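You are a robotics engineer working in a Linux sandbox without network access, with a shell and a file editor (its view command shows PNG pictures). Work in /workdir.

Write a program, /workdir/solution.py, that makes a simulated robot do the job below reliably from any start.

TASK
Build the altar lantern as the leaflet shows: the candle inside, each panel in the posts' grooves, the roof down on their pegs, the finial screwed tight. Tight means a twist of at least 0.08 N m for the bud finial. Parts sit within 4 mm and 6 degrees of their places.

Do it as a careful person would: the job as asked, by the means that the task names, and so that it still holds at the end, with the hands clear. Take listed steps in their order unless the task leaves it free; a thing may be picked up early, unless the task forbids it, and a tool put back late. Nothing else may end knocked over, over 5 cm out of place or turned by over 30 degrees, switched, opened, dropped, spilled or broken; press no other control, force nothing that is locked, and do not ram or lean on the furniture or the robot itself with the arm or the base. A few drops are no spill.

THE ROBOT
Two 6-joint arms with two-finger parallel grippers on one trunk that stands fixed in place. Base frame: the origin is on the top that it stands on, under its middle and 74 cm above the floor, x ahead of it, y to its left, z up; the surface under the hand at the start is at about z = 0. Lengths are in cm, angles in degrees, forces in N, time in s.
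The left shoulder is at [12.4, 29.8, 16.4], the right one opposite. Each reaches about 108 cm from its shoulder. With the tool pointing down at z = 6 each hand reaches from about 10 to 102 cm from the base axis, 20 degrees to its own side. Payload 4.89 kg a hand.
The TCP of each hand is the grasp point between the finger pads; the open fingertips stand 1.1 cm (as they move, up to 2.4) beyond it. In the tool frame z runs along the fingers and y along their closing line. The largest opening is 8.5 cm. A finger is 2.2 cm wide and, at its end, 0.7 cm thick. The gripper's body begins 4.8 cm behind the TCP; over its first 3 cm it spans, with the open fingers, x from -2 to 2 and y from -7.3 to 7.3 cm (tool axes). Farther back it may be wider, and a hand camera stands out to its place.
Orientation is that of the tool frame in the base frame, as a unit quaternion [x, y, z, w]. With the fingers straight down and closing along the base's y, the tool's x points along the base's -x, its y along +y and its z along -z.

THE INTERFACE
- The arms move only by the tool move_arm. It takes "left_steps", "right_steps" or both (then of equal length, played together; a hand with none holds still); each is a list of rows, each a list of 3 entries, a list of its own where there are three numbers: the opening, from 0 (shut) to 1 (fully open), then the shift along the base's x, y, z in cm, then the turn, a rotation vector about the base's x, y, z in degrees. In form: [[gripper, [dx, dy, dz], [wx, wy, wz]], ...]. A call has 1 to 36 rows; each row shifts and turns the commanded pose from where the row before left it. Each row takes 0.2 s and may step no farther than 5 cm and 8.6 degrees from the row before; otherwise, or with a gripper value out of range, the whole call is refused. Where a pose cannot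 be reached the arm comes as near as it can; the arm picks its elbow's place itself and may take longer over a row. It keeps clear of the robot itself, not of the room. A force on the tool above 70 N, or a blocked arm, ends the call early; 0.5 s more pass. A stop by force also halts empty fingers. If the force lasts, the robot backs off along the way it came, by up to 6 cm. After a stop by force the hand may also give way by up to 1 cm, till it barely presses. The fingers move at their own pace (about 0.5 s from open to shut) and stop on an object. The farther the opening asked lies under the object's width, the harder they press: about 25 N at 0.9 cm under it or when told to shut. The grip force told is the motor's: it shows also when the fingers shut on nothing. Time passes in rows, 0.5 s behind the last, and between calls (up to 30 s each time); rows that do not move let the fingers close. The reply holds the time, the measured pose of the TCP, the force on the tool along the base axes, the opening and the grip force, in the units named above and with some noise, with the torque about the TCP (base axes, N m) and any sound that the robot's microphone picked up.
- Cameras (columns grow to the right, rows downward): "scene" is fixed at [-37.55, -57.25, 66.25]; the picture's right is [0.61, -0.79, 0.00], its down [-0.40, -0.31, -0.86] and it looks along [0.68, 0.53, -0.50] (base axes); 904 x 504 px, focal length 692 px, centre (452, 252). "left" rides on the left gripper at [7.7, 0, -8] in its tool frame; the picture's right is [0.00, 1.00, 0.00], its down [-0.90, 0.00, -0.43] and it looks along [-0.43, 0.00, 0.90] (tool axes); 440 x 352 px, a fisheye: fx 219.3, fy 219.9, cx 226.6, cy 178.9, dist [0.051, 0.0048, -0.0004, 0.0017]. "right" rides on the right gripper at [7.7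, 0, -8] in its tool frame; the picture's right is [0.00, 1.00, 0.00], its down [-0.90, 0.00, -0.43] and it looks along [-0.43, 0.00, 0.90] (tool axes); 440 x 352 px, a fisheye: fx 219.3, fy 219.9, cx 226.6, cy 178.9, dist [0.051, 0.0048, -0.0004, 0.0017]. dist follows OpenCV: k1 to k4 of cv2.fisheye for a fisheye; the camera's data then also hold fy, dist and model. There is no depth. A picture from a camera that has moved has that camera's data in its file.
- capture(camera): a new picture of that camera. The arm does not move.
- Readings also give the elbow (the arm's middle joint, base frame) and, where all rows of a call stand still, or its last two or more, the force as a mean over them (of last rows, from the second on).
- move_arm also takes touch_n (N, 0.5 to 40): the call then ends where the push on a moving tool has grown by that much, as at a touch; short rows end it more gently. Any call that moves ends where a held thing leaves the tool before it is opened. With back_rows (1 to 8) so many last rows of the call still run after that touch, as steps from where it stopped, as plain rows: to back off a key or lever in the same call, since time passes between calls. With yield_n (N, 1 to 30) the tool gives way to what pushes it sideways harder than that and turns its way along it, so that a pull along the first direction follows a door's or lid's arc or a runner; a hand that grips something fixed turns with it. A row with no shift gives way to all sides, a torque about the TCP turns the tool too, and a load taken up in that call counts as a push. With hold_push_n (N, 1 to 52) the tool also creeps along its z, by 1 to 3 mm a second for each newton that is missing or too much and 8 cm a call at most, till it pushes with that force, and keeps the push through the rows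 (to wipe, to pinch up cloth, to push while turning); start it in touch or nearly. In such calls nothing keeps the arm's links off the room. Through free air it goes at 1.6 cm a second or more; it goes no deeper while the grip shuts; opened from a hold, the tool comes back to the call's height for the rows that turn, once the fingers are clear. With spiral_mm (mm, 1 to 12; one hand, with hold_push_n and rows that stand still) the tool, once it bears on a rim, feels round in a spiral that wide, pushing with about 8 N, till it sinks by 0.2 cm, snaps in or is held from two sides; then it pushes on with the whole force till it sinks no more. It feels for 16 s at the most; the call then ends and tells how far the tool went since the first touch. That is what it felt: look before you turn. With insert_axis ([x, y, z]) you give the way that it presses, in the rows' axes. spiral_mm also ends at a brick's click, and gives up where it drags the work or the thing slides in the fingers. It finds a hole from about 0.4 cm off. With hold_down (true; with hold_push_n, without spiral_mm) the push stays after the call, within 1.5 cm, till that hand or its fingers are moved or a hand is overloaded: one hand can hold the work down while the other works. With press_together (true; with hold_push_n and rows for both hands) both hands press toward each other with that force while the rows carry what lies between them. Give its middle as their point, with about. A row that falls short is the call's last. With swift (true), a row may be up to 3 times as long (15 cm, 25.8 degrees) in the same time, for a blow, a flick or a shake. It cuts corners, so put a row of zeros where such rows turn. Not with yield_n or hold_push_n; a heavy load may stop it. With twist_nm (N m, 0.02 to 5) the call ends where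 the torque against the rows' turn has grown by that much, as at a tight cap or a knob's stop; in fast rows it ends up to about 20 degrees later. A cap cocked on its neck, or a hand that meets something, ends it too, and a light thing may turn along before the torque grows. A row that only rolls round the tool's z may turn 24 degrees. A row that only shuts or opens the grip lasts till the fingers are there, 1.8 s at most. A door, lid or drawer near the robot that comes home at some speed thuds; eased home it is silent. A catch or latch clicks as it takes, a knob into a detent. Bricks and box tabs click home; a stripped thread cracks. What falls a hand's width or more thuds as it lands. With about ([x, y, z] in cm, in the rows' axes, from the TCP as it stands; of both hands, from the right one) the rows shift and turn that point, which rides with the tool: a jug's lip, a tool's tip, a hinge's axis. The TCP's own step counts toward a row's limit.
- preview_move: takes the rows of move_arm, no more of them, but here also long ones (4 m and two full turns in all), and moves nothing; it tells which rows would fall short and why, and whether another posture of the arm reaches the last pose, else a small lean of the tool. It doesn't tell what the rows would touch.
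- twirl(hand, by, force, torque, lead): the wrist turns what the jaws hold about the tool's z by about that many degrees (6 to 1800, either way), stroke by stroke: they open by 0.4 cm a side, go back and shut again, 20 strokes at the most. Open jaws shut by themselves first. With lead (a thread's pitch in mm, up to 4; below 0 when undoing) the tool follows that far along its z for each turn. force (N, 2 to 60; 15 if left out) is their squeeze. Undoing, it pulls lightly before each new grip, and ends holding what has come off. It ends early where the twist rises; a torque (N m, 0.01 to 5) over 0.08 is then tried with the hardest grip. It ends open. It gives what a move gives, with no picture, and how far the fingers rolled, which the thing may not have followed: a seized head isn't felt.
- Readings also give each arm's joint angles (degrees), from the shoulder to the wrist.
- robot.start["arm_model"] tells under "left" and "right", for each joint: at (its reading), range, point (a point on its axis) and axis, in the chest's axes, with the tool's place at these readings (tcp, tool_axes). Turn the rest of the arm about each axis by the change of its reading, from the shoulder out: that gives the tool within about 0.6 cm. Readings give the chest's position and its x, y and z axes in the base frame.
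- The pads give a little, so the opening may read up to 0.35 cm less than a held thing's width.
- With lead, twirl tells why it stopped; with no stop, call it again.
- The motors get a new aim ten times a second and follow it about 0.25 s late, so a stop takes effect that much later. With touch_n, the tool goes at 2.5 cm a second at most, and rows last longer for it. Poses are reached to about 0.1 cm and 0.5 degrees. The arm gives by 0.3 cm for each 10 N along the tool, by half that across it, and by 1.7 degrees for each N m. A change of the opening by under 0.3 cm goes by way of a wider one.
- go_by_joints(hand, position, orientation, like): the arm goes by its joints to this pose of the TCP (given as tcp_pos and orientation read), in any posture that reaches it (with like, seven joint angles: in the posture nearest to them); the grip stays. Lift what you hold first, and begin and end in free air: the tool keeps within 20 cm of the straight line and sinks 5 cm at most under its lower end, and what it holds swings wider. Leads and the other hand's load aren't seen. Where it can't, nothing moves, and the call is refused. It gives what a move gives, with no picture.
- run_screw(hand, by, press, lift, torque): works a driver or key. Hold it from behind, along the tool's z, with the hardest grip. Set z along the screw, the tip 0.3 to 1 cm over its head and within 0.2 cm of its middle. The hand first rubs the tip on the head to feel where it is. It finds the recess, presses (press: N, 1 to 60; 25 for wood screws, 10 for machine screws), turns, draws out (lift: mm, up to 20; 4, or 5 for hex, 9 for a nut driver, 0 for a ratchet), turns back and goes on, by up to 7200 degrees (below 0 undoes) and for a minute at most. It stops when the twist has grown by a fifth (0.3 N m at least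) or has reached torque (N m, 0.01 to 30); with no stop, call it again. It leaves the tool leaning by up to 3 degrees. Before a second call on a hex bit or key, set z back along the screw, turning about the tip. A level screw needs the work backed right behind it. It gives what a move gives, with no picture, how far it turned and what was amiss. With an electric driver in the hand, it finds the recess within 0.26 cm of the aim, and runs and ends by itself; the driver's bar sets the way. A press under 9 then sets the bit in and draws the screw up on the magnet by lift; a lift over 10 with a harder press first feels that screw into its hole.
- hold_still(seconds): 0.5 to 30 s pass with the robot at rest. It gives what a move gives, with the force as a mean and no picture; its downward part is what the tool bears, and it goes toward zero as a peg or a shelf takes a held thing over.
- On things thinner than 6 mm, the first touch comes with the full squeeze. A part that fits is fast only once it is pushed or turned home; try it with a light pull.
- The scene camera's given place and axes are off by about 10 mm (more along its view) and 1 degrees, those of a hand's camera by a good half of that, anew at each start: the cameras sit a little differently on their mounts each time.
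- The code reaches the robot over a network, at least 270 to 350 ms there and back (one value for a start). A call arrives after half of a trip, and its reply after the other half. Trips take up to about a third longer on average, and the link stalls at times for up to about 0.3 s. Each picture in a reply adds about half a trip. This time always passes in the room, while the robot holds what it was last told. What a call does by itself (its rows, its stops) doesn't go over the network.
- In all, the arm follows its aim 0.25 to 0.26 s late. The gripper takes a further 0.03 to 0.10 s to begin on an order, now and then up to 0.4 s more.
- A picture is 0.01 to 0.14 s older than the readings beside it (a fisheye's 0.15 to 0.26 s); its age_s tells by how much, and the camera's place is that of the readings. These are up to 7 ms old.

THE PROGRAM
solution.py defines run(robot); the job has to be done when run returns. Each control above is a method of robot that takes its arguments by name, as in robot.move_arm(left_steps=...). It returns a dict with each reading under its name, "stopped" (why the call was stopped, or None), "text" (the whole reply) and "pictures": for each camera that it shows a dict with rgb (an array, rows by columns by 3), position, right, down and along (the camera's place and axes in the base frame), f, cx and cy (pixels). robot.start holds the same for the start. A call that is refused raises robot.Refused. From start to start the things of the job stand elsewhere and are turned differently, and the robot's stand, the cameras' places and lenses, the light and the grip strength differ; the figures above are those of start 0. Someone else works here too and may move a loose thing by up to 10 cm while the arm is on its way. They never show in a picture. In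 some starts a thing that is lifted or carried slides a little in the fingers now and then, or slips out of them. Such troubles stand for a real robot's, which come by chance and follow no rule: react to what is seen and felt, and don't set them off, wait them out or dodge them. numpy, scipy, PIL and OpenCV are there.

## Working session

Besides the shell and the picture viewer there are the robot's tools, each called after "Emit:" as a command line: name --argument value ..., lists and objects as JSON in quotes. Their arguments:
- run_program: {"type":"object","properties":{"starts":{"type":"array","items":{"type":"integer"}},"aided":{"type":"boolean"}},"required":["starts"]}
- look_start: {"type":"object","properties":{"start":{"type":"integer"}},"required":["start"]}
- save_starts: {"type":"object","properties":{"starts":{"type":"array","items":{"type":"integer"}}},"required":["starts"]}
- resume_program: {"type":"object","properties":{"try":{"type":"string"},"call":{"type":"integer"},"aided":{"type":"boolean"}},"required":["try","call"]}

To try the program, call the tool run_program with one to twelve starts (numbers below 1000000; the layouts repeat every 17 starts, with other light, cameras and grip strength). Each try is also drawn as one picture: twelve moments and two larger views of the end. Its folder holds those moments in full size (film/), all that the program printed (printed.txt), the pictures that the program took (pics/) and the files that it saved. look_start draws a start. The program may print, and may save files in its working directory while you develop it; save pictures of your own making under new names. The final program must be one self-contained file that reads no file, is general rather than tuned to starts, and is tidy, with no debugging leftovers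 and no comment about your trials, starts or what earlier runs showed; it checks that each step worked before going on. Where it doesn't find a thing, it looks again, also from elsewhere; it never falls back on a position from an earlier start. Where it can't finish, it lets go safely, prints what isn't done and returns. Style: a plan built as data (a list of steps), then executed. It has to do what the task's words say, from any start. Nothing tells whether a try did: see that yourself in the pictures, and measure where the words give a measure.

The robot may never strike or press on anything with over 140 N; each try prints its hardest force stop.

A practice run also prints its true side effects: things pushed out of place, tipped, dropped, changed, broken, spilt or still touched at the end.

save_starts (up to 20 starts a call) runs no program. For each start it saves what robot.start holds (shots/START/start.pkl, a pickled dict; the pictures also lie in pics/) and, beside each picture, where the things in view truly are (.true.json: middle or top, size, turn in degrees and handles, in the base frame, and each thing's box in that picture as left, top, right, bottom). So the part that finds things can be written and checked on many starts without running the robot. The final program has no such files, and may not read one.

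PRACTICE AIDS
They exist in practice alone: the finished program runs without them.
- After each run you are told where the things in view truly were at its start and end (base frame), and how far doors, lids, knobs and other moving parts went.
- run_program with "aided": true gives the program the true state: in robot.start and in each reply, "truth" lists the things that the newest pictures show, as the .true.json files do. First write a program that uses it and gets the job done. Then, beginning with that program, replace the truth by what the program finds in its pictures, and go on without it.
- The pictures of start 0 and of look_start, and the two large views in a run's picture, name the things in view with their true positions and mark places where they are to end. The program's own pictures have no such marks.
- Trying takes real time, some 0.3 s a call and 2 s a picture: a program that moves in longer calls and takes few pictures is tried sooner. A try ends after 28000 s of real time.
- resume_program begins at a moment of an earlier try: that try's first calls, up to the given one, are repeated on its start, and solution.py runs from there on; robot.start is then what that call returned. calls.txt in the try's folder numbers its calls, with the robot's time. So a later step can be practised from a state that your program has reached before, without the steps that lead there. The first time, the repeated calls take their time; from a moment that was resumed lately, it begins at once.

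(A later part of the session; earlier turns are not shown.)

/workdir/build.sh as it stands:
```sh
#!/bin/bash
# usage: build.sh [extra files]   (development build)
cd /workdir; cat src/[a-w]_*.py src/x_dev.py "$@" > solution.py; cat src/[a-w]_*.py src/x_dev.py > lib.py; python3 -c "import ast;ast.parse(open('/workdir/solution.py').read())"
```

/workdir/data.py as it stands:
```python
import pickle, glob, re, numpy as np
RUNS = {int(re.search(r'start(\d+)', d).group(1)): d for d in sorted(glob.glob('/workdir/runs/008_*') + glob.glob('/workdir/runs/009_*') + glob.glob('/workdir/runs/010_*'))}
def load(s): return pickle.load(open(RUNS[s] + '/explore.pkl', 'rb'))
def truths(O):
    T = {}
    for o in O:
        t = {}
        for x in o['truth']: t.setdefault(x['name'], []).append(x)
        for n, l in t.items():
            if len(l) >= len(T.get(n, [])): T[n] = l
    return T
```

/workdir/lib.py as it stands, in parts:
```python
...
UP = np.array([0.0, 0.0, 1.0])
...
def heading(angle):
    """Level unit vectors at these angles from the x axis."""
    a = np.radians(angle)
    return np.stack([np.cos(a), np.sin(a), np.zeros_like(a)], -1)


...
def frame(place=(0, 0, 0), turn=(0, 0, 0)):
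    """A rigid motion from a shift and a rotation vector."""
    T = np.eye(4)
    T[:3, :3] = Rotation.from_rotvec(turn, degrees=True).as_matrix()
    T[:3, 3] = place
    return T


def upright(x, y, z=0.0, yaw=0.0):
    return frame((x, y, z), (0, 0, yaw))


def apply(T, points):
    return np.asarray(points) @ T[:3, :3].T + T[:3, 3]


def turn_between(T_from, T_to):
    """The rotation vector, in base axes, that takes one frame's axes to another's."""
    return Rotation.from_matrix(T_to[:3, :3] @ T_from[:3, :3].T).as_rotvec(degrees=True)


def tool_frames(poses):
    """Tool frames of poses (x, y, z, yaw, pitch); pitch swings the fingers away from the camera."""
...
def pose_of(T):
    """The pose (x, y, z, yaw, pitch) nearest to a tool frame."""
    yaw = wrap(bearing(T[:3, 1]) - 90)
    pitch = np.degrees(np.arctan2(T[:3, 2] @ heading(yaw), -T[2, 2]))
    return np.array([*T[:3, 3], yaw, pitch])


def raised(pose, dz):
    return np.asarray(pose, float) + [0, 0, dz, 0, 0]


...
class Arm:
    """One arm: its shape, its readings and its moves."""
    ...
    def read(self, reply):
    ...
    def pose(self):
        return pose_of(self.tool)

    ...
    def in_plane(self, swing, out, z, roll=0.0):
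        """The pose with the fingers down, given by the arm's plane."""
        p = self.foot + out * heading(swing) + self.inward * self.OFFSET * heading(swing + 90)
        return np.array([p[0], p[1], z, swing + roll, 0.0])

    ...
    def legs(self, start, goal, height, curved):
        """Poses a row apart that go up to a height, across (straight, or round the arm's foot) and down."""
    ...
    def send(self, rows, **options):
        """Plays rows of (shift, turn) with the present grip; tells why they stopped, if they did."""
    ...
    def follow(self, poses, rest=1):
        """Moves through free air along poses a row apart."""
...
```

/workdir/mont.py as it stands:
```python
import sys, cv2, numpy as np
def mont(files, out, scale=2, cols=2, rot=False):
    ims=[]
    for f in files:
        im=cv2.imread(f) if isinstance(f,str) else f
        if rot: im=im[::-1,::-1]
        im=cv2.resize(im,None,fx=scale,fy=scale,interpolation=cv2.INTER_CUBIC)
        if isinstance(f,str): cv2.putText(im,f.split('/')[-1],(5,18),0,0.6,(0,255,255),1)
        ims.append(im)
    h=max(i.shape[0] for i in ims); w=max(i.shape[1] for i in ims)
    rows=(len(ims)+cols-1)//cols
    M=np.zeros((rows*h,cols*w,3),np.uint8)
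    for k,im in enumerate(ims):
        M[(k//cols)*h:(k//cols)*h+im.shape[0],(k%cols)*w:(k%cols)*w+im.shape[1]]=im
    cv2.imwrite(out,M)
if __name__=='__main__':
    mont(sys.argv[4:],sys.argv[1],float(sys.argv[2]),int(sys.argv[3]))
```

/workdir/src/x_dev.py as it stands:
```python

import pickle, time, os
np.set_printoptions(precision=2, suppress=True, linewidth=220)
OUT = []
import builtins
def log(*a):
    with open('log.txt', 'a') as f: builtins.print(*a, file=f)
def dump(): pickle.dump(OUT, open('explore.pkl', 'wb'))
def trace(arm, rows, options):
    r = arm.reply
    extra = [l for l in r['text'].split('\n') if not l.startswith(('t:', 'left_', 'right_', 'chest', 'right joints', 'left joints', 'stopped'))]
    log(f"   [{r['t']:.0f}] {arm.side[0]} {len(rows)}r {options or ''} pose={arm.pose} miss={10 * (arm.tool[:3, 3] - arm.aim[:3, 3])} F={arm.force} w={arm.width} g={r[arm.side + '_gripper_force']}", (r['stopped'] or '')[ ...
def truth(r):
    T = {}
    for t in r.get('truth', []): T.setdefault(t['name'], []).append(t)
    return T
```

View /workdir/view/a.png

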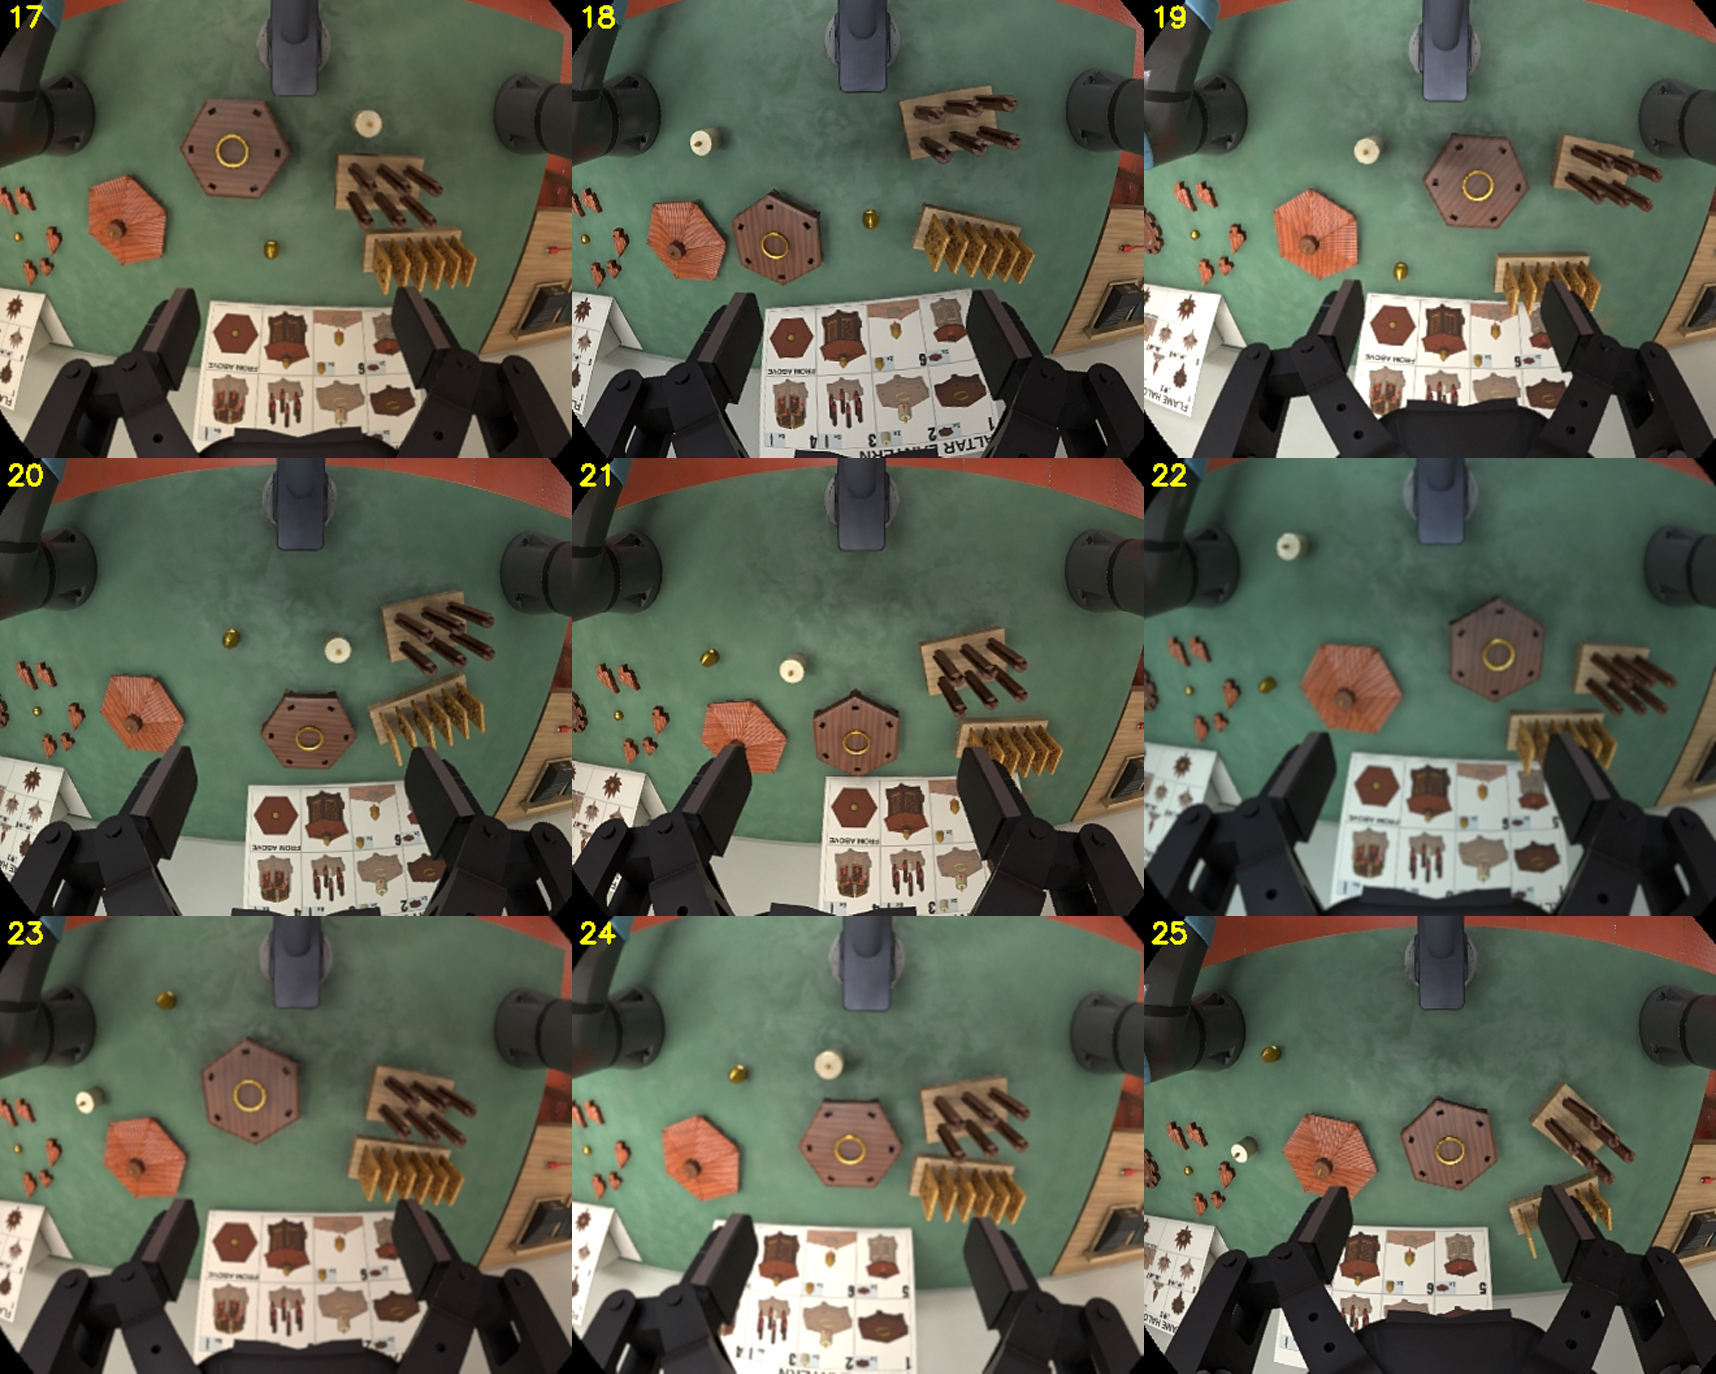

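View /workdir/view/b.png

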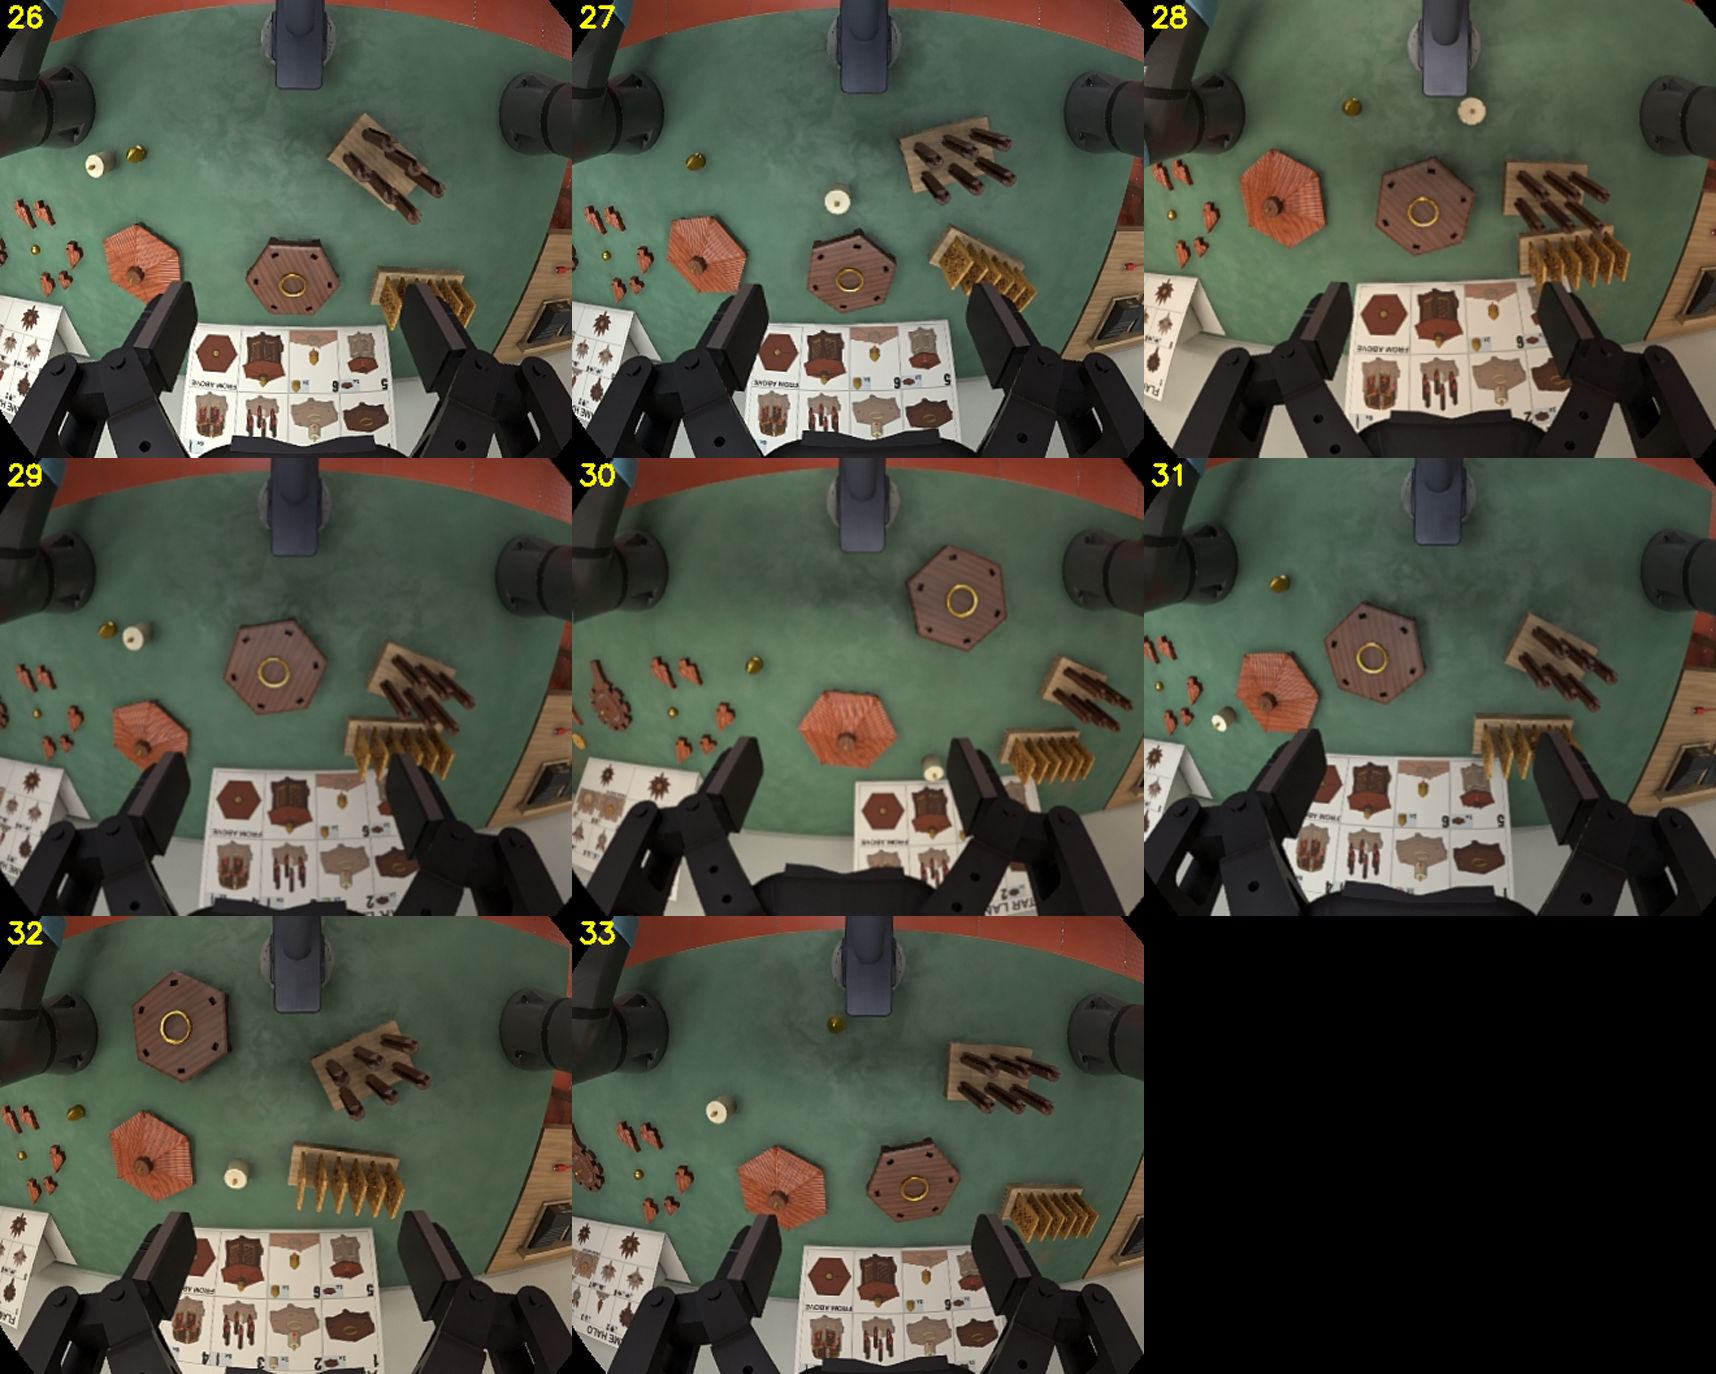

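```bash
cd /workdir && cat > t1.py <<'E'
from data import *
from lib import *
def camT(p):
    M=np.array([p['right'],p['down'],p['along']]).T
    U,_,V=np.linalg.svd(M); T=np.eye(4); T[:3,:3]=U@V; T[:3,3]=p['position']; return T
def readT(r,s):
    T=np.eye(4); T[:3,:3]=Rotation.from_quat(r[s+'_orientation']).as_matrix(); T[:3,3]=r[s+'_tcp_pos']; return T
t=np.radians(25.5)
N=np.eye(4); N[:3,0]=[0,1,0]; N[:3,1]=[-np.cos(t),0,-np.sin(t)]; N[:3,2]=[-np.sin(t),0,np.cos(t)]; N[:3,3]=[7.7,0,-8]
for s in sorted(RUNS):
    O=load(s)
    for side in ('left','right'):
        P=[(readT(o['reply'],side),camT(o['pic'])) for o in O if o['side']==side]
        def res(x):
            out=[]
            for R,C in P:
                T=C@np.linalg.inv(N@frame(x[6:9],x[9:12]))
                U=R.copy(); U[:3,:3]=frame(turn=x[3:6])[:3,:3]@R[:3,:3]; U[:3,3]+=x[:3]
                out+=[(T[:3,3]-U[:3,3])/0.02, turn_between(U,T)/0.06]
            return np.r_[np.concatenate(out),x[:3]/0.06,x[3:6]/0.15]
        r=least_squares(res,np.zeros(12)); f=r.fun[:-6].reshape(-1,6)
        p=[o for o in O if o['side']==side][0]['pic']
        print(s,side[0],len(P),'bias',r.x[:6],'mount',r.x[6:],'rms',f[:,:3].std()*0.2,f[:,3:].std()*.06, round(p['f'],1), p['rgb'].shape)
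E
python3 t1.py | sed -E 's/([0-9]\.[0-9]{2})[0-9]+/\1/g'
```

```text
17 l 8 bias [-0.03  0.03  0.    0.08  0.   -0.  ] mount [ 0.    0.01 -0.03  0.03 -0.01  0.  ] rms 0.16 0.03 219.3 (352, 440, 3)
17 r 12 bias [-0.07 -0.    0.    0.07 -0.02 -0.  ] mount [ 0.01  0.02 -0.03  0.01 -0.03  0.02] rms 0.12 0.03 219.3 (352, 440, 3)
18 l 12 bias [ 0.05 -0.01 -0.    0.07 -0.1   0.  ] mount [-0.    0.01 -0.02  0.03  0.   -0.01] rms 0.16 0.04 219.3 (352, 440, 3)
18 r 12 bias [ 0.07  0.02 -0.    0.06 -0.07  0.  ] mount [-0.    0.03 -0.03  0.01  0.   -0.  ] rms 0.17 0.03 219.3 (352, 440, 3)
19 l 12 bias [-0.04 -0.04 -0.    0.02  0.05 -0.  ] mount [-0.01  0.02 -0.03  0.02 -0.01  0.  ] rms 0.16 0.03 219.3 (352, 440, 3)
19 r 12 bias [-0.01 -0.08 -0.    0.    0.04 -0.  ] mount [-0.    0.04  0.3   0.01 -0.01  0.05] rms 0.14 0.04 219.3 (352, 440, 3)
20 l 12 bias [-0.    0.03 -0.   -0.06 -0.04  0.  ] mount [-0.    0.02 -0.02  0.02  0.03 -0.04] rms 0.16 0.04 219.3 (352, 440, 3)
20 r 12 bias [-0.04  0.03 -0.   -0.03 -0.04  0.  ] mount [ 0.    0.03 -0.02 -0.01 -0.   -0.04] rms 0.15 0.03 219.3 (352, 440, 3)
21 l 12 bias [0.03 0.04 0.   0.03 0.05 0.  ] mount [ 0.01  0.02 -0.02  0.03 -0.01  0.04] rms 0.13 0.04 219.3 (352, 440, 3)
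21 r 12 bias [-0.    0.08 -0.    0.02  0.06 -0.  ] mount [-0.    0.02 -0.02  0.    0.01  0.04] rms 0.14 0.05 219.3 (352, 440, 3)
22 l 11 bias [-0.01  0.05  0.   -0.01 -0.   -0.  ] mount [ 0.    0.02 -0.02  0.02  0.01 -0.04] rms 0.14 0.03 219.3 (352, 440, 3)
22 r 11 bias [-0.06  0.06 -0.    0.02 -0.01 -0.  ] mount [-0.01  0.02 -0.03  0.03 -0.01 -0.03] rms 0.15 0.03 219.3 (352, 440, 3)
23 l 12 bias [ 0.04 -0.01  0.    0.08 -0.01  0.  ] mount [-0.    0.01 -0.02 -0.01 -0.03  0.06] rms 0.19 0.03 219.3 (352, 440, 3)
23 r 11 bias [ 0.07  0.03 -0.    0.06 -0.02  0.  ] mount [-0.    0.03 -0.03  0.03 -0.03  0.09] rms 0.13 0.04 219.3 (352, 440, 3)
24 l 12 bias [-0.04 -0.   -0.   -0.08 -0.01  0.  ] mount [-0.    0.02 -0.02  0.02 -0.05  0.1 ] rms 0.14 0.03 219.3 (352, 440, 3)
24 r 12 bias [-0.05 -0.05 -0.   -0.06 -0.01  0.  ] mount [ 0.01  0.02 -0.03  0.03 -0.07  0.18] rms 0.12 0.09 219.3 (352, 440, 3)
25 l 12 bias [ 0.04 -0.    0.   -0.    0.03 -0.  ] mount [-0.01 -0.03 -0.01  0.01 -0.   -0.03] rms 0.12 0.03 219.3 (352, 440, 3)
25 r 11 bias [ 0.05  0.04 -0.   -0.01  0.03 -0.  ] mount [ 0.    0.01 -0.02 -0.    0.01 -0.02] rms 0.12 0.04 219.3 (352, 440, 3)
26 l 12 bias [ 0.04 -0.02  0.   -0.02  0.    0.01] mount [ 0.01  0.02 -0.01  0.01  0.01 -0.06] rms 0.14 0.04 219.3 (352, 440, 3)
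26 r 11 bias [ 0.06  0.01 -0.   -0.06 -0.01 -0.  ] mount [ 0.    0.01 -0.03  0.02  0.01 -0.05] rms 0.16 0.03 219.3 (352, 440, 3)
27 l 3 bias [ 0.02  0.02  0.   -0.03 -0.03  0.  ] mount [ 0.   -0.01 -0.   -0.    0.01 -0.03] rms 0.07 0.04 219.3 (352, 440, 3)
27 r 10 bias [-0.    0.06  0.    0.   -0.05 -0.  ] mount [ 0.    0.02 -0.02  0.01  0.02 -0.02] rms 0.16 0.03 219.3 (352, 440, 3)
28 l 12 bias [ 0.03  0.03 -0.   -0.07 -0.06  0.  ] mount [-0.    0.02 -0.03  0.03  0.02 -0.08] rms 0.14 0.03 219.3 (352, 440, 3)
28 r 12 bias [ 0.01  0.07 -0.   -0.08 -0.05 -0.  ] mount [-0.    0.02 -0.03  0.02  0.03 -0.07] rms 0.14 0.04 219.3 (352, 440, 3)
29 l 12 bias [-0.04 -0.04  0.   -0.06  0.   -0.  ] mount [-0.    0.02 -0.02  0.02 -0.   -0.01] rms 0.13 0.03 219.3 (352, 440, 3)
29 r 11 bias [-0.02 -0.08  0.   -0.06  0.   -0.  ] mount [ 0.01  0.01 -0.02 -0.01 -0.01  0.03] rms 0.16 0.03 219.3 (352, 440, 3)
30 l 12 bias [-0.02  0.05  0.    0.13 -0.01  0.  ] mount [ 0.    0.01 -0.01 -0.01 -0.01 -0.01] rms 0.16 0.03 219.3 (352, 440, 3)
30 r 12 bias [-0.05  0.03  0.    0.11 -0.04 -0.01] mount [ 0.    0.03 -0.03  0.02  0.   -0.02] rms 0.13 0.04 219.3 (352, 440, 3)
31 l 3 bias [-0.01 -0.02  0.   -0.04  0.09  0.  ] mount [-0.01  0.04 -0.01  0.01  0.05 -0.02] rms 0.13 0.04 219.3 (352, 440, 3)
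31 r 10 bias [ 0.06 -0.05  0.   -0.02  0.05 -0.  ] mount [-0.   -0.04 -0.02  0.01  0.01 -0.01] rms 0.11 0.03 219.3 (352, 440, 3)
32 l 12 bias [-0.04  0.02  0.    0.   -0.05 -0.  ] mount [ 0.01  0.02 -0.02  0.01  0.01 -0.01] rms 0.14 0.03 219.3 (352, 440, 3)
32 r 11 bias [-0.07 -0.02  0.   -0.01 -0.03  0.  ] mount [ 0.01  0.02 -0.03 -0.01 -0.02  0.01] rms 0.11 0.03 219.3 (352, 440, 3)
33 l 10 bias [-0.01  0.04  0.    0.03  0.03 -0.  ] mount [ 0.01  0.   -0.01  0.03  0.04 -0.06] rms 0.12 0.04 219.3 (352, 440, 3)
33 r 12 bias [-0.03  0.05 -0.    0.02  0.05 -0.  ] mount [-0.01  0.01 -0.02 -0.    0.05 -0.06] rms 0.20 0.04 219.3 (352, 440, 3)
```

```bash
cd /workdir && python3 -c "
import pickle, numpy as np
from mont import mont
O=pickle.load(open('runs/003_start4/explore.pkl','rb'))
for i,o in enumerate(O):
    p=o[2]['pictures'].get(o[1]); print(i,o[0],o[1],np.round(p['position'],1),np.round(p['along'],2))
mont([o[2]['pictures'][o[1]]['rgb'][:,:,::-1] for o in O],'view/a.png',0.8,5)
"
```

```text
0 leaflet right [32.1  4.1 33.4] [ 0.76 -0.   -0.65]
1 leaflet right [41.6  8.  29.8] [ 0.77  0.01 -0.64]
2 leaflet right [42.  -6.2 29.7] [ 0.77 -0.   -0.64]
3 base right [38.2 -1.1 21.9] [ 0.  0. -1.]
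4 base right [25.2 -1.3 16.8] [ 0.71  0.   -0.71]
5 roof right [ 39.6 -23.7  21.8] [-0.  0. -1.]
6 roof right [ 25.9 -23.6  15.7] [ 0.76 -0.   -0.64]
7 finial right [ 15.3 -26.7  14.9] [ 0.43 -0.   -0.9 ]
8 candle right [ 16.9 -11.   18. ] [ 0.43  0.   -0.9 ]
9 posts left [23.7 17.2 28.2] [-0.  0. -1.]
10 posts left [15.9 16.8 25. ] [ 0.43 -0.   -0.9 ]
11 posts left [22.3 24.3 24.9] [ 0.07 -0.42 -0.9 ]
12 posts left [30.9 19.4 25.1] [-0.4  -0.15 -0.9 ]
13 panels left [39.2 27.2 25.8] [-0.  0. -1.]
14 panels left [31.5 27.3 23.2] [ 0.43  0.   -0.9 ]
15 panels left [36.5 12.1 23. ] [ 0.15  0.41 -0.9 ]
```

View /workdir/view/a.png

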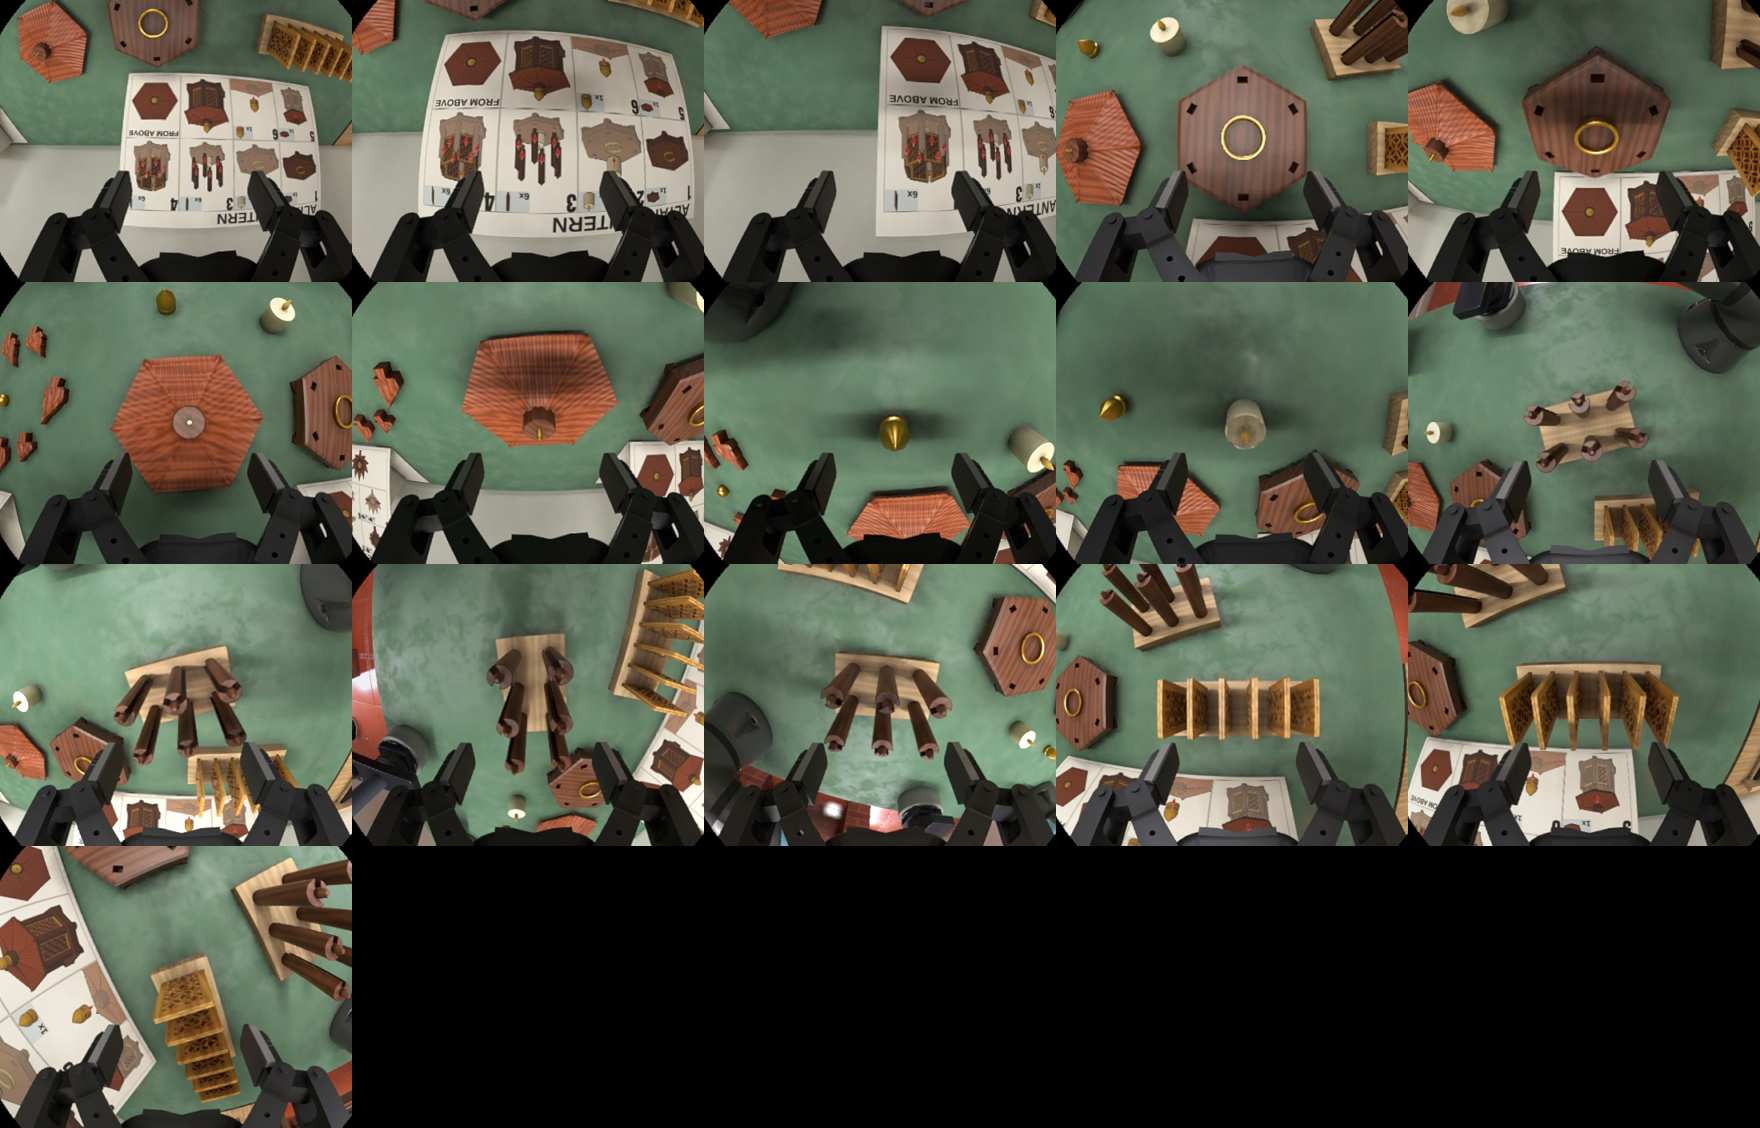

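```bash
cd /workdir && python3 -c "
import pickle, numpy as np
from mont import mont
O=pickle.load(open('runs/003_start4/explore.pkl','rb'))
g=lambda i,x,y,h:np.clip(O[i][2]['pictures'][O[i][1]]['rgb'][y-h:y+h,x-h:x+h,::-1]*1.3,0,255).astype(np.uint8)
import cv2
R=lambda im:cv2.resize(im,(520,520),interpolation=cv2.INTER_CUBIC)
mont([R(g(5,235,175,105)),R(g(6,235,140,105)),R(g(7,236,188,35)),R(g(9,225,180,85)),R(g(15,235,230,100)),R(g(4,235,140,105))],'view/a.png',1,3)
"
```

```text
(no output)
```

View /workdir/view/a.png

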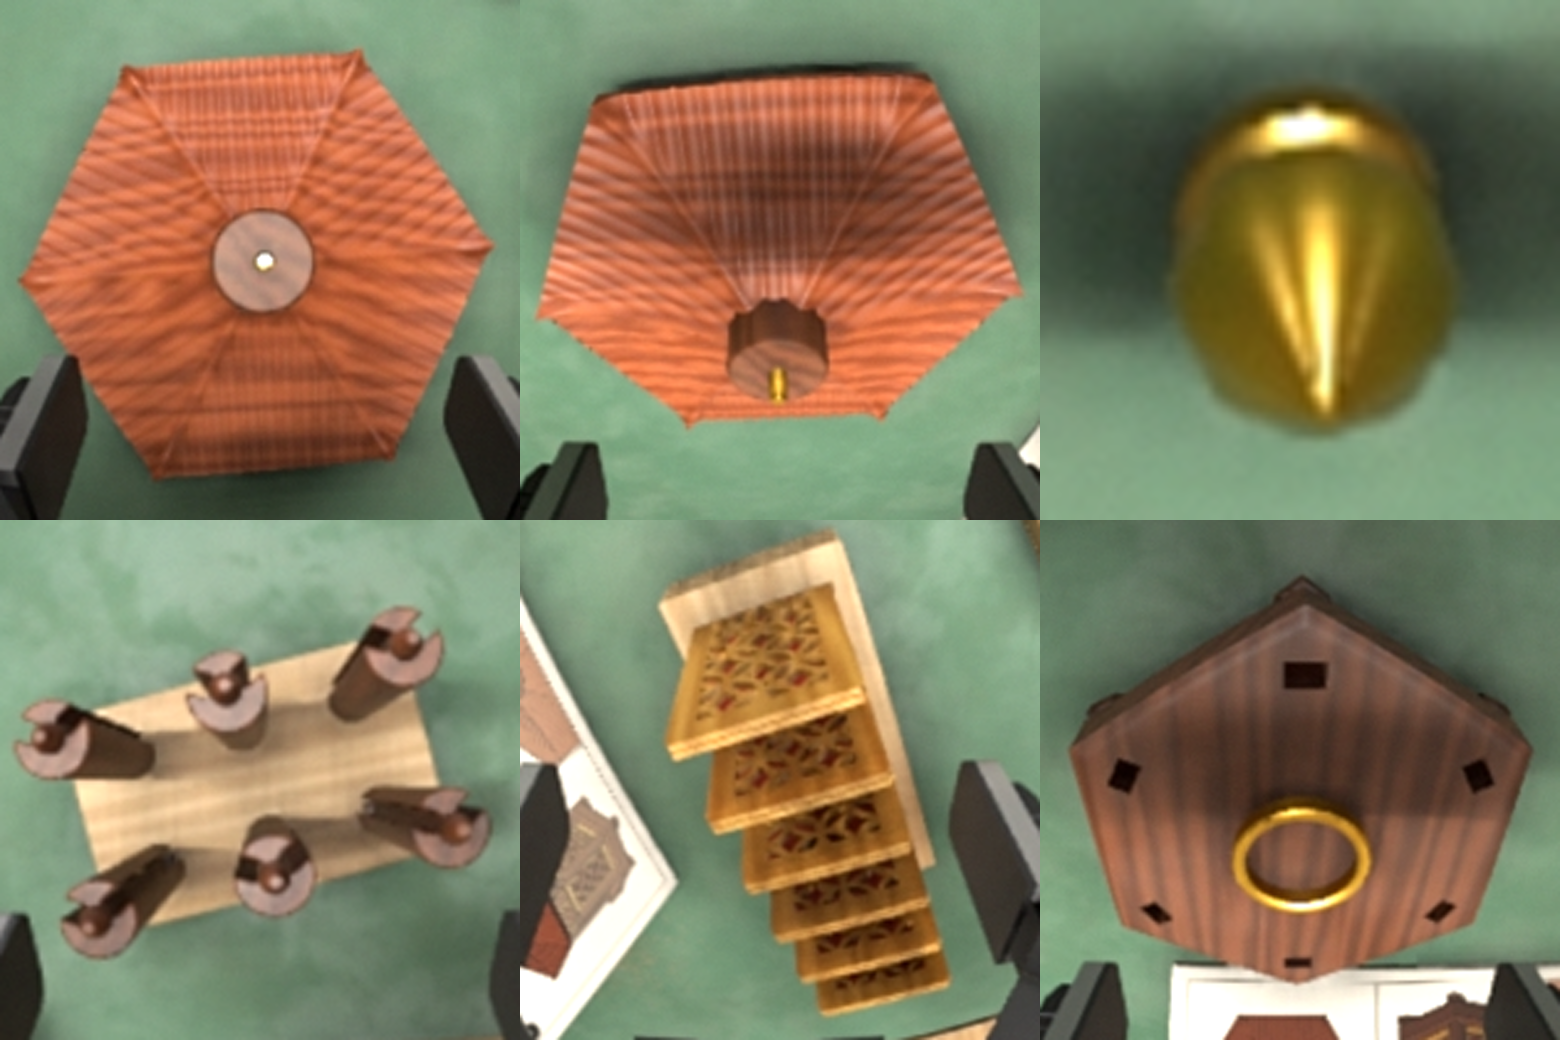

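```bash
cd /workdir && python3 -c "
import pickle, numpy as np
from mont import mont
from data import *
import cv2
O=pickle.load(open('runs/003_start4/explore.pkl','rb'))
g=lambda im,x,y,h:np.clip(im[max(y-h,0):y+h,max(x-h,0):x+h,::-1]*1.5,0,255).astype(np.uint8)
P=lambda i:O[i][2]['pictures'][O[i][1]]['rgb']
R=lambda im:cv2.resize(im,(520,520),interpolation=cv2.INTER_CUBIC)
Q=load(21)
mont([R(g(P(14),160,185,55)),R(g(P(14),310,185,55)),R(g(Q[23]['pic']['rgb'],224,150,55)),R(g(Q[10]['pic']['rgb'],52,205,52)),R(g(P(1),270,150,50)),R(g(P(1),150,175,50))],'view/a.png',1,3)
"
```

```text
(no output)
```

View /workdir/view/a.png

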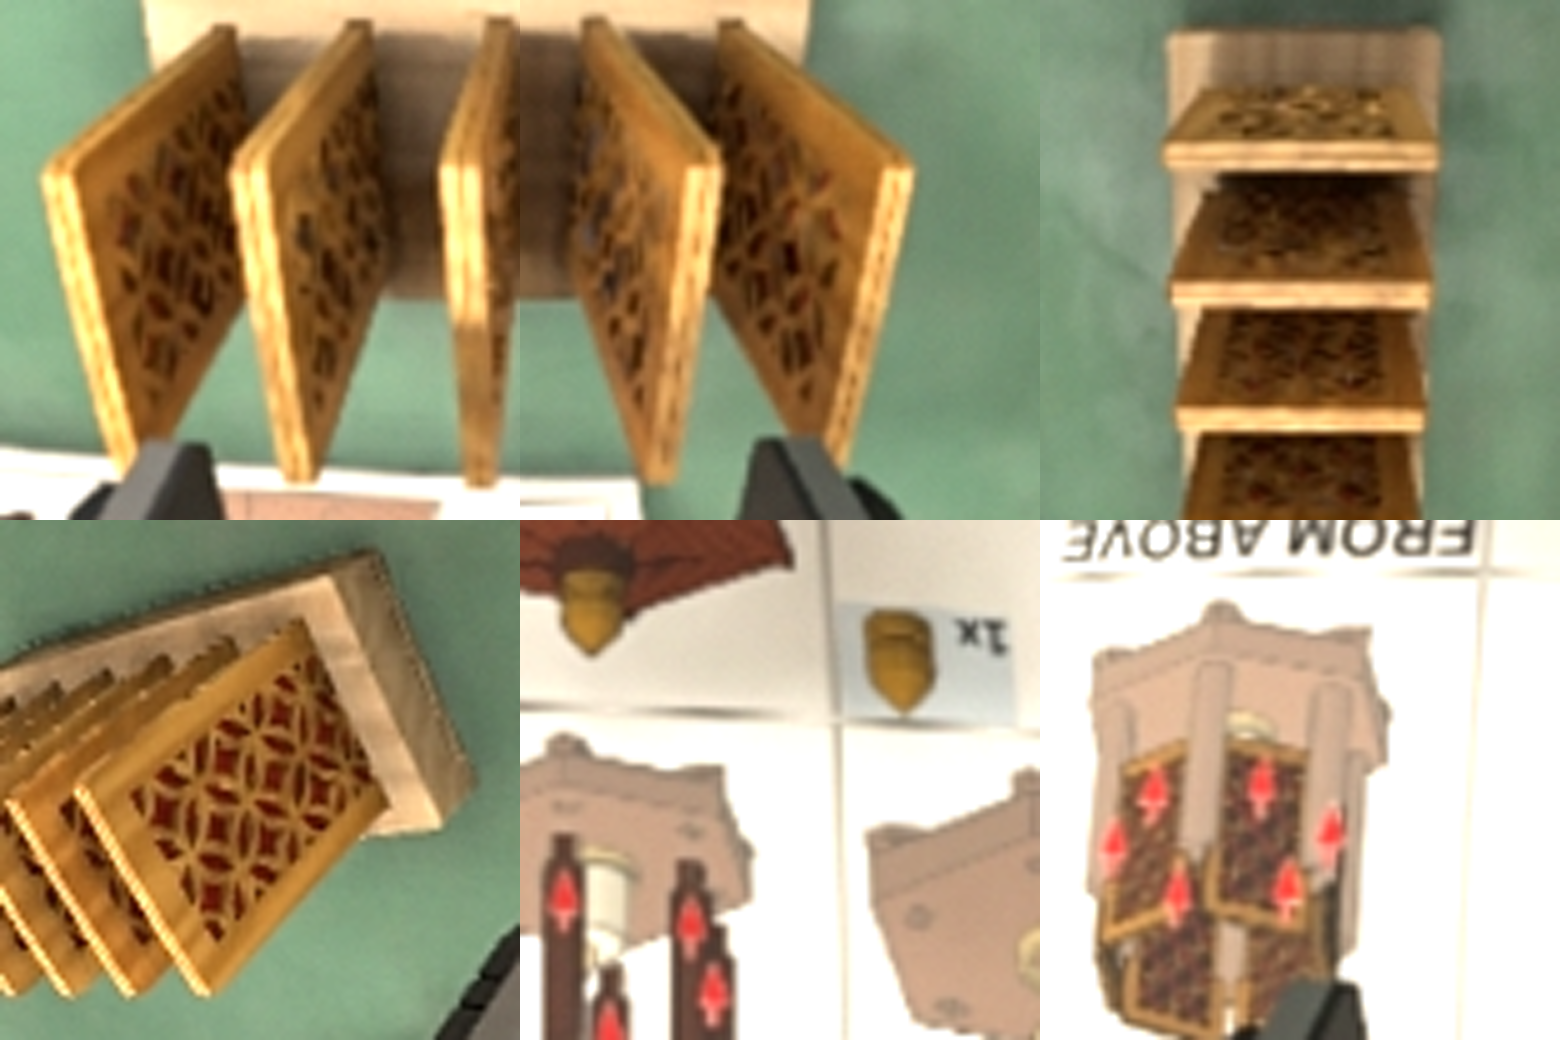

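```bash
cd /workdir && cp src/exp.py exp_collect.py && cat > src/exp.py <<'E'

t_ = np.radians(25.5)
NOM = np.eye(4); NOM[:3,0]=[0,1,0]; NOM[:3,1]=[-np.cos(t_),0,-np.sin(t_)]; NOM[:3,2]=[-np.sin(t_),0,np.cos(t_)]; NOM[:3,3]=[7.7,0.02,-8.02]
def camT(p):
    M=np.array([p['right'],p['down'],p['along']]).T
    U,_,V=np.linalg.svd(M); T=np.eye(4); T[:3,:3]=U@V; T[:3,3]=p['position']; return T
Z3 = np.zeros(3)
class X:
    def __init__(s, robot):
        s.robot = robot; s.arms = {k: Arm(robot, k) for k in ('left', 'right')}; s.T = {}; s.note(robot.start)
        s.miss = {'left': [], 'right': []}
    def note(s, r):
        for n, l in truth(r).items():
            if len(l) >= len(s.T.get(n, [])): s.T[n] = l
    def snap(s, a, tag):
        r = s.robot.capture(camera=a.side); s.note(r); p = r['pictures'][a.side]
        U = camT(p) @ np.linalg.inv(NOM)
        s.miss[a.side].append(np.r_[U[:3, 3] - a.reading[:3, 3], turn_between(a.reading, U)])
        m = np.median(s.miss[a.side], 0); a.bias = frame(m[:3], m[3:]); a.read(a.reply)
        OUT.append(dict(tag=tag, side=a.side, pic=p, truth=r['truth'], reply={k: v for k, v in a.reply.items() if k != 'pictures'}))
        return truth(r)
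    def go(s, a, goal, height=0, rest=2):
        a.follow(a.legs(a.pose, goal, height, False), rest=rest)
    def grip(s, a, w):
        a.grip = w; a.send([(Z3, Z3)] * 2)
    def settle(s, a, goal, tip=0.0, tol=0.025):
        G = tool_frames(goal)
        for k in range(7):
            e = apply(G, [0, 0, tip]) - apply(a.tool, [0, 0, tip]); t = turn_between(a.tool, G)
            log('      settle', 10 * e, t)
            if np.hypot(*e[:2]) < tol and abs(e[2]) < 0.1 and np.abs(t).max() < 0.35: return
            t = np.where(np.abs(t) > 0.3, t, 0)
            e = e - np.cross(np.radians(t), a.tool[:3, 2] * tip)
            a.send([(e * (1 if k == 0 else 0.8), t), (Z3, Z3)])
    def lower(s, a, dz, step=0.25, touch=4):
        n = min(int(np.ceil(dz / step)), 36)
        st = a.send([(-UP * dz / n, Z3)] * n, touch_n=touch)
        if st: a.aim[2, 3] = a.tool[2, 3]
        return st
    def rel(s, a, d, step=2.0, **kw):
        d = np.array(d, float); n = max(int(np.ceil(np.linalg.norm(d) / step)), 1)
        return a.send([(d / n, Z3)] * n + [(Z3, Z3)], **kw)
    def pick(s, a, goal, opening, closed, above, tag, height):
        a.grip = opening
        s.go(a, raised(goal, above), height); s.snap(a, tag + ' above')
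        s.settle(a, raised(goal, above), tol=0.05)
        s.lower(a, above, 0.5, 5); s.settle(a, goal)
        s.grip(a, closed); s.snap(a, tag + ' gripped')
        return a.tool.copy()
def mean_pose(l):
    return np.mean([t['centre'] for t in l], 0)[:2]
def run(robot):
    try: run2(robot)
    finally: dump()
BASE = (38.0, -1.16, 0.65)
def run2(robot):
    x = X(robot); L, R = x.arms.values()
    for a in (L, R): x.go(a, raised(a.pose, 40 - a.pose[2])); x.snap(a, 'up')
    x.go(L, L.in_plane(-20, 35, 45)); x.snap(L, 'up')
    bx, by, byaw = BASE
    x.pick(R, [24.5, -11.0, 4.2, 0, 0], 6.0, 2.9, 7, 'candle', 0)
    x.rel(R, [0, 0, 8]); x.go(R, [bx, by, 9.2, 0, 0]); x.snap(R, 'candle hover'); x.settle(R, [bx, by, 8.5, 0, 0], tol=0.05)
    x.lower(R, 1.5); x.grip(R, 6.0); x.rel(R, [0, 0, 10]); x.snap(R, 'candle done')
    x.go(R, R.in_plane(-10, 38, 45), 30)
    rack = upright(23.65, 16.88, 0, 14.1)
    slots = [(i * 2.3, j * 4.5) for j in (-1, 0, 1) for i in (1, -1)]
    for k, (i, j) in enumerate(slots):
        p = apply(rack, [i, j, 0])
        G = x.pick(L, [p[0], p[1], 12.0, 14.1, 0], 3.4, 1.0, 5.5, f'post{k}', 20)
        held = np.linalg.inv(G) @ upright(p[0], p[1], 0.5, 14.1); held[1, 3] *= 1
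        log('held', held[:3, 3])
        x.rel(L, [0, 0, 3], 0.5); x.rel(L, [0, 0, 12]); x.snap(L, f'post{k} lifted')
        ang = byaw + 60 * [0, 1, 2, 5, 4, 3][k]
        m = np.array([bx, by, 0]) + 6.6 * heading(ang)
        U = upright(m[0], m[1], 3.2 + 0.4, ang) @ np.linalg.inv(held); goal = pose_of(U)
        x.go(L, raised(goal, 1.0), 27); x.snap(L, f'post{k} hover')
        x.go(L, goal); x.settle(L, goal, 11.5)
        st = x.lower(L, 2.8, 0.15, 4)
        log('POST', k, 'z', L.pose[2], st)
        if L.pose[2] > 13.0:
            L.send([(Z3, Z3)] * 10, hold_push_n=10)
            log('POST pushed', k, 'z', L.pose[2])
        if L.pose[2] > 13.0:
            L.send([(Z3, Z3)] * 3, hold_push_n=10, spiral_mm=3)
            log('POST spiral', k, 'z', L.pose[2], L.reply['text'])
        L.aim = L.tool.copy()
        x.snap(L, f'post{k} seated')
        x.grip(L, 3.4); x.rel(L, [0, 0, 6]); t = x.snap(L, f'post{k} done')
        log('base', t.get('lantern base'), [(q['centre'], q['yaw'], q['tilt']) for q in t.get('lantern post', []) if q['centre'][1] < 8])
E
./build.sh src/exp.py
```

```text
(no output)
```

Emit:
run_program --starts '[38]' --aided true

```text
start 38: the program ran to its end; ended at 329 s after 208 calls; force stops 0; side effects: none; picture: runs/011_start38/film.png
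truly, at the start (base frame, cm): lantern base middle [38.0, -1.2, 2.0], turned 1.0 degrees; battery candle middle [24.5, -11.0, 3.1], turned -25.0 degrees; lantern post middle [20.3, 20.7, 7.0], turned 14.0 degrees; pierced panel middle [39.2, 34.8, 5.4], turned 0.0 degrees; lantern post middle [24.8, 21.8, 7.0], turned 14.0 degrees; pierced panel middle [39.2, 31.8, 5.4], turned 0.0 degrees; lantern post middle [21.4, 16.3, 7.0], turned 14.0 degrees; pierced panel middle [39.2, 28.8, 5.4], turned 0.0 degrees; lantern post middle [25.9, 17.4, 7.0], turned 14.0 degrees; pierced panel middle [39.1, 25.8, 5.4], turned 0.0 degrees; lantern post middle [22.5, 12.0, 7.0], turned 14.0 degrees; pierced panel middle [39.1, 22.8, 5.4], turned 0.0 degrees; lantern post middle [27.0, 13.1, 7.0], turned 14.0 degrees; pierced panel middle [39.1, 19.8, 5.4], turned 0.0 degrees; lantern roof middle [39.6, -23.7, 3.2], turned -86.0 degrees; bud finial middle [22.9, -26.6, 2.1], turned -91.0 degrees
truly, at the end (base frame, cm): lantern base middle [38.0, -1.2, 2.0], turned 1.0 degrees; battery candle middle [38.1, -1.2, 6.3], turned -29.0 degrees; lantern post middle [31.4, -1.3, 7.8], turned -179.0 degrees; pierced panel middle [39.2, 34.8, 5.4], turned 0.0 degrees; lantern post middle [34.8, -7.0, 7.8], turned -119.0 degrees; pierced panel middle [39.2, 31.8, 5.4], turned 0.0 degrees; lantern post middle [41.4, -6.9, 7.8], turned -59.0 degrees; pierced panel middle [39.2, 28.8, 5.4], turned 0.0 degrees; lantern post middle [34.6, 4.5, 7.8], turned 121.0 degrees; pierced panel middle [39.1, 25.8, 5.4], turned 0.0 degrees; lantern post middle [41.3, 4.6, 7.8], turned 61.0 degrees; pierced panel middle [39.1, 22.8, 5.4], turned 0.0 degrees; lantern post middle [44.6, -1.1, 7.8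], turned 1.0 degrees; pierced panel middle [39.1, 19.8, 5.4], turned 0.0 degrees; lantern roof middle [39.6, -23.7, 3.2], turned -86.0 degrees; bud finial middle [22.9, -26.6, 2.1], turned -91.0 degrees
```

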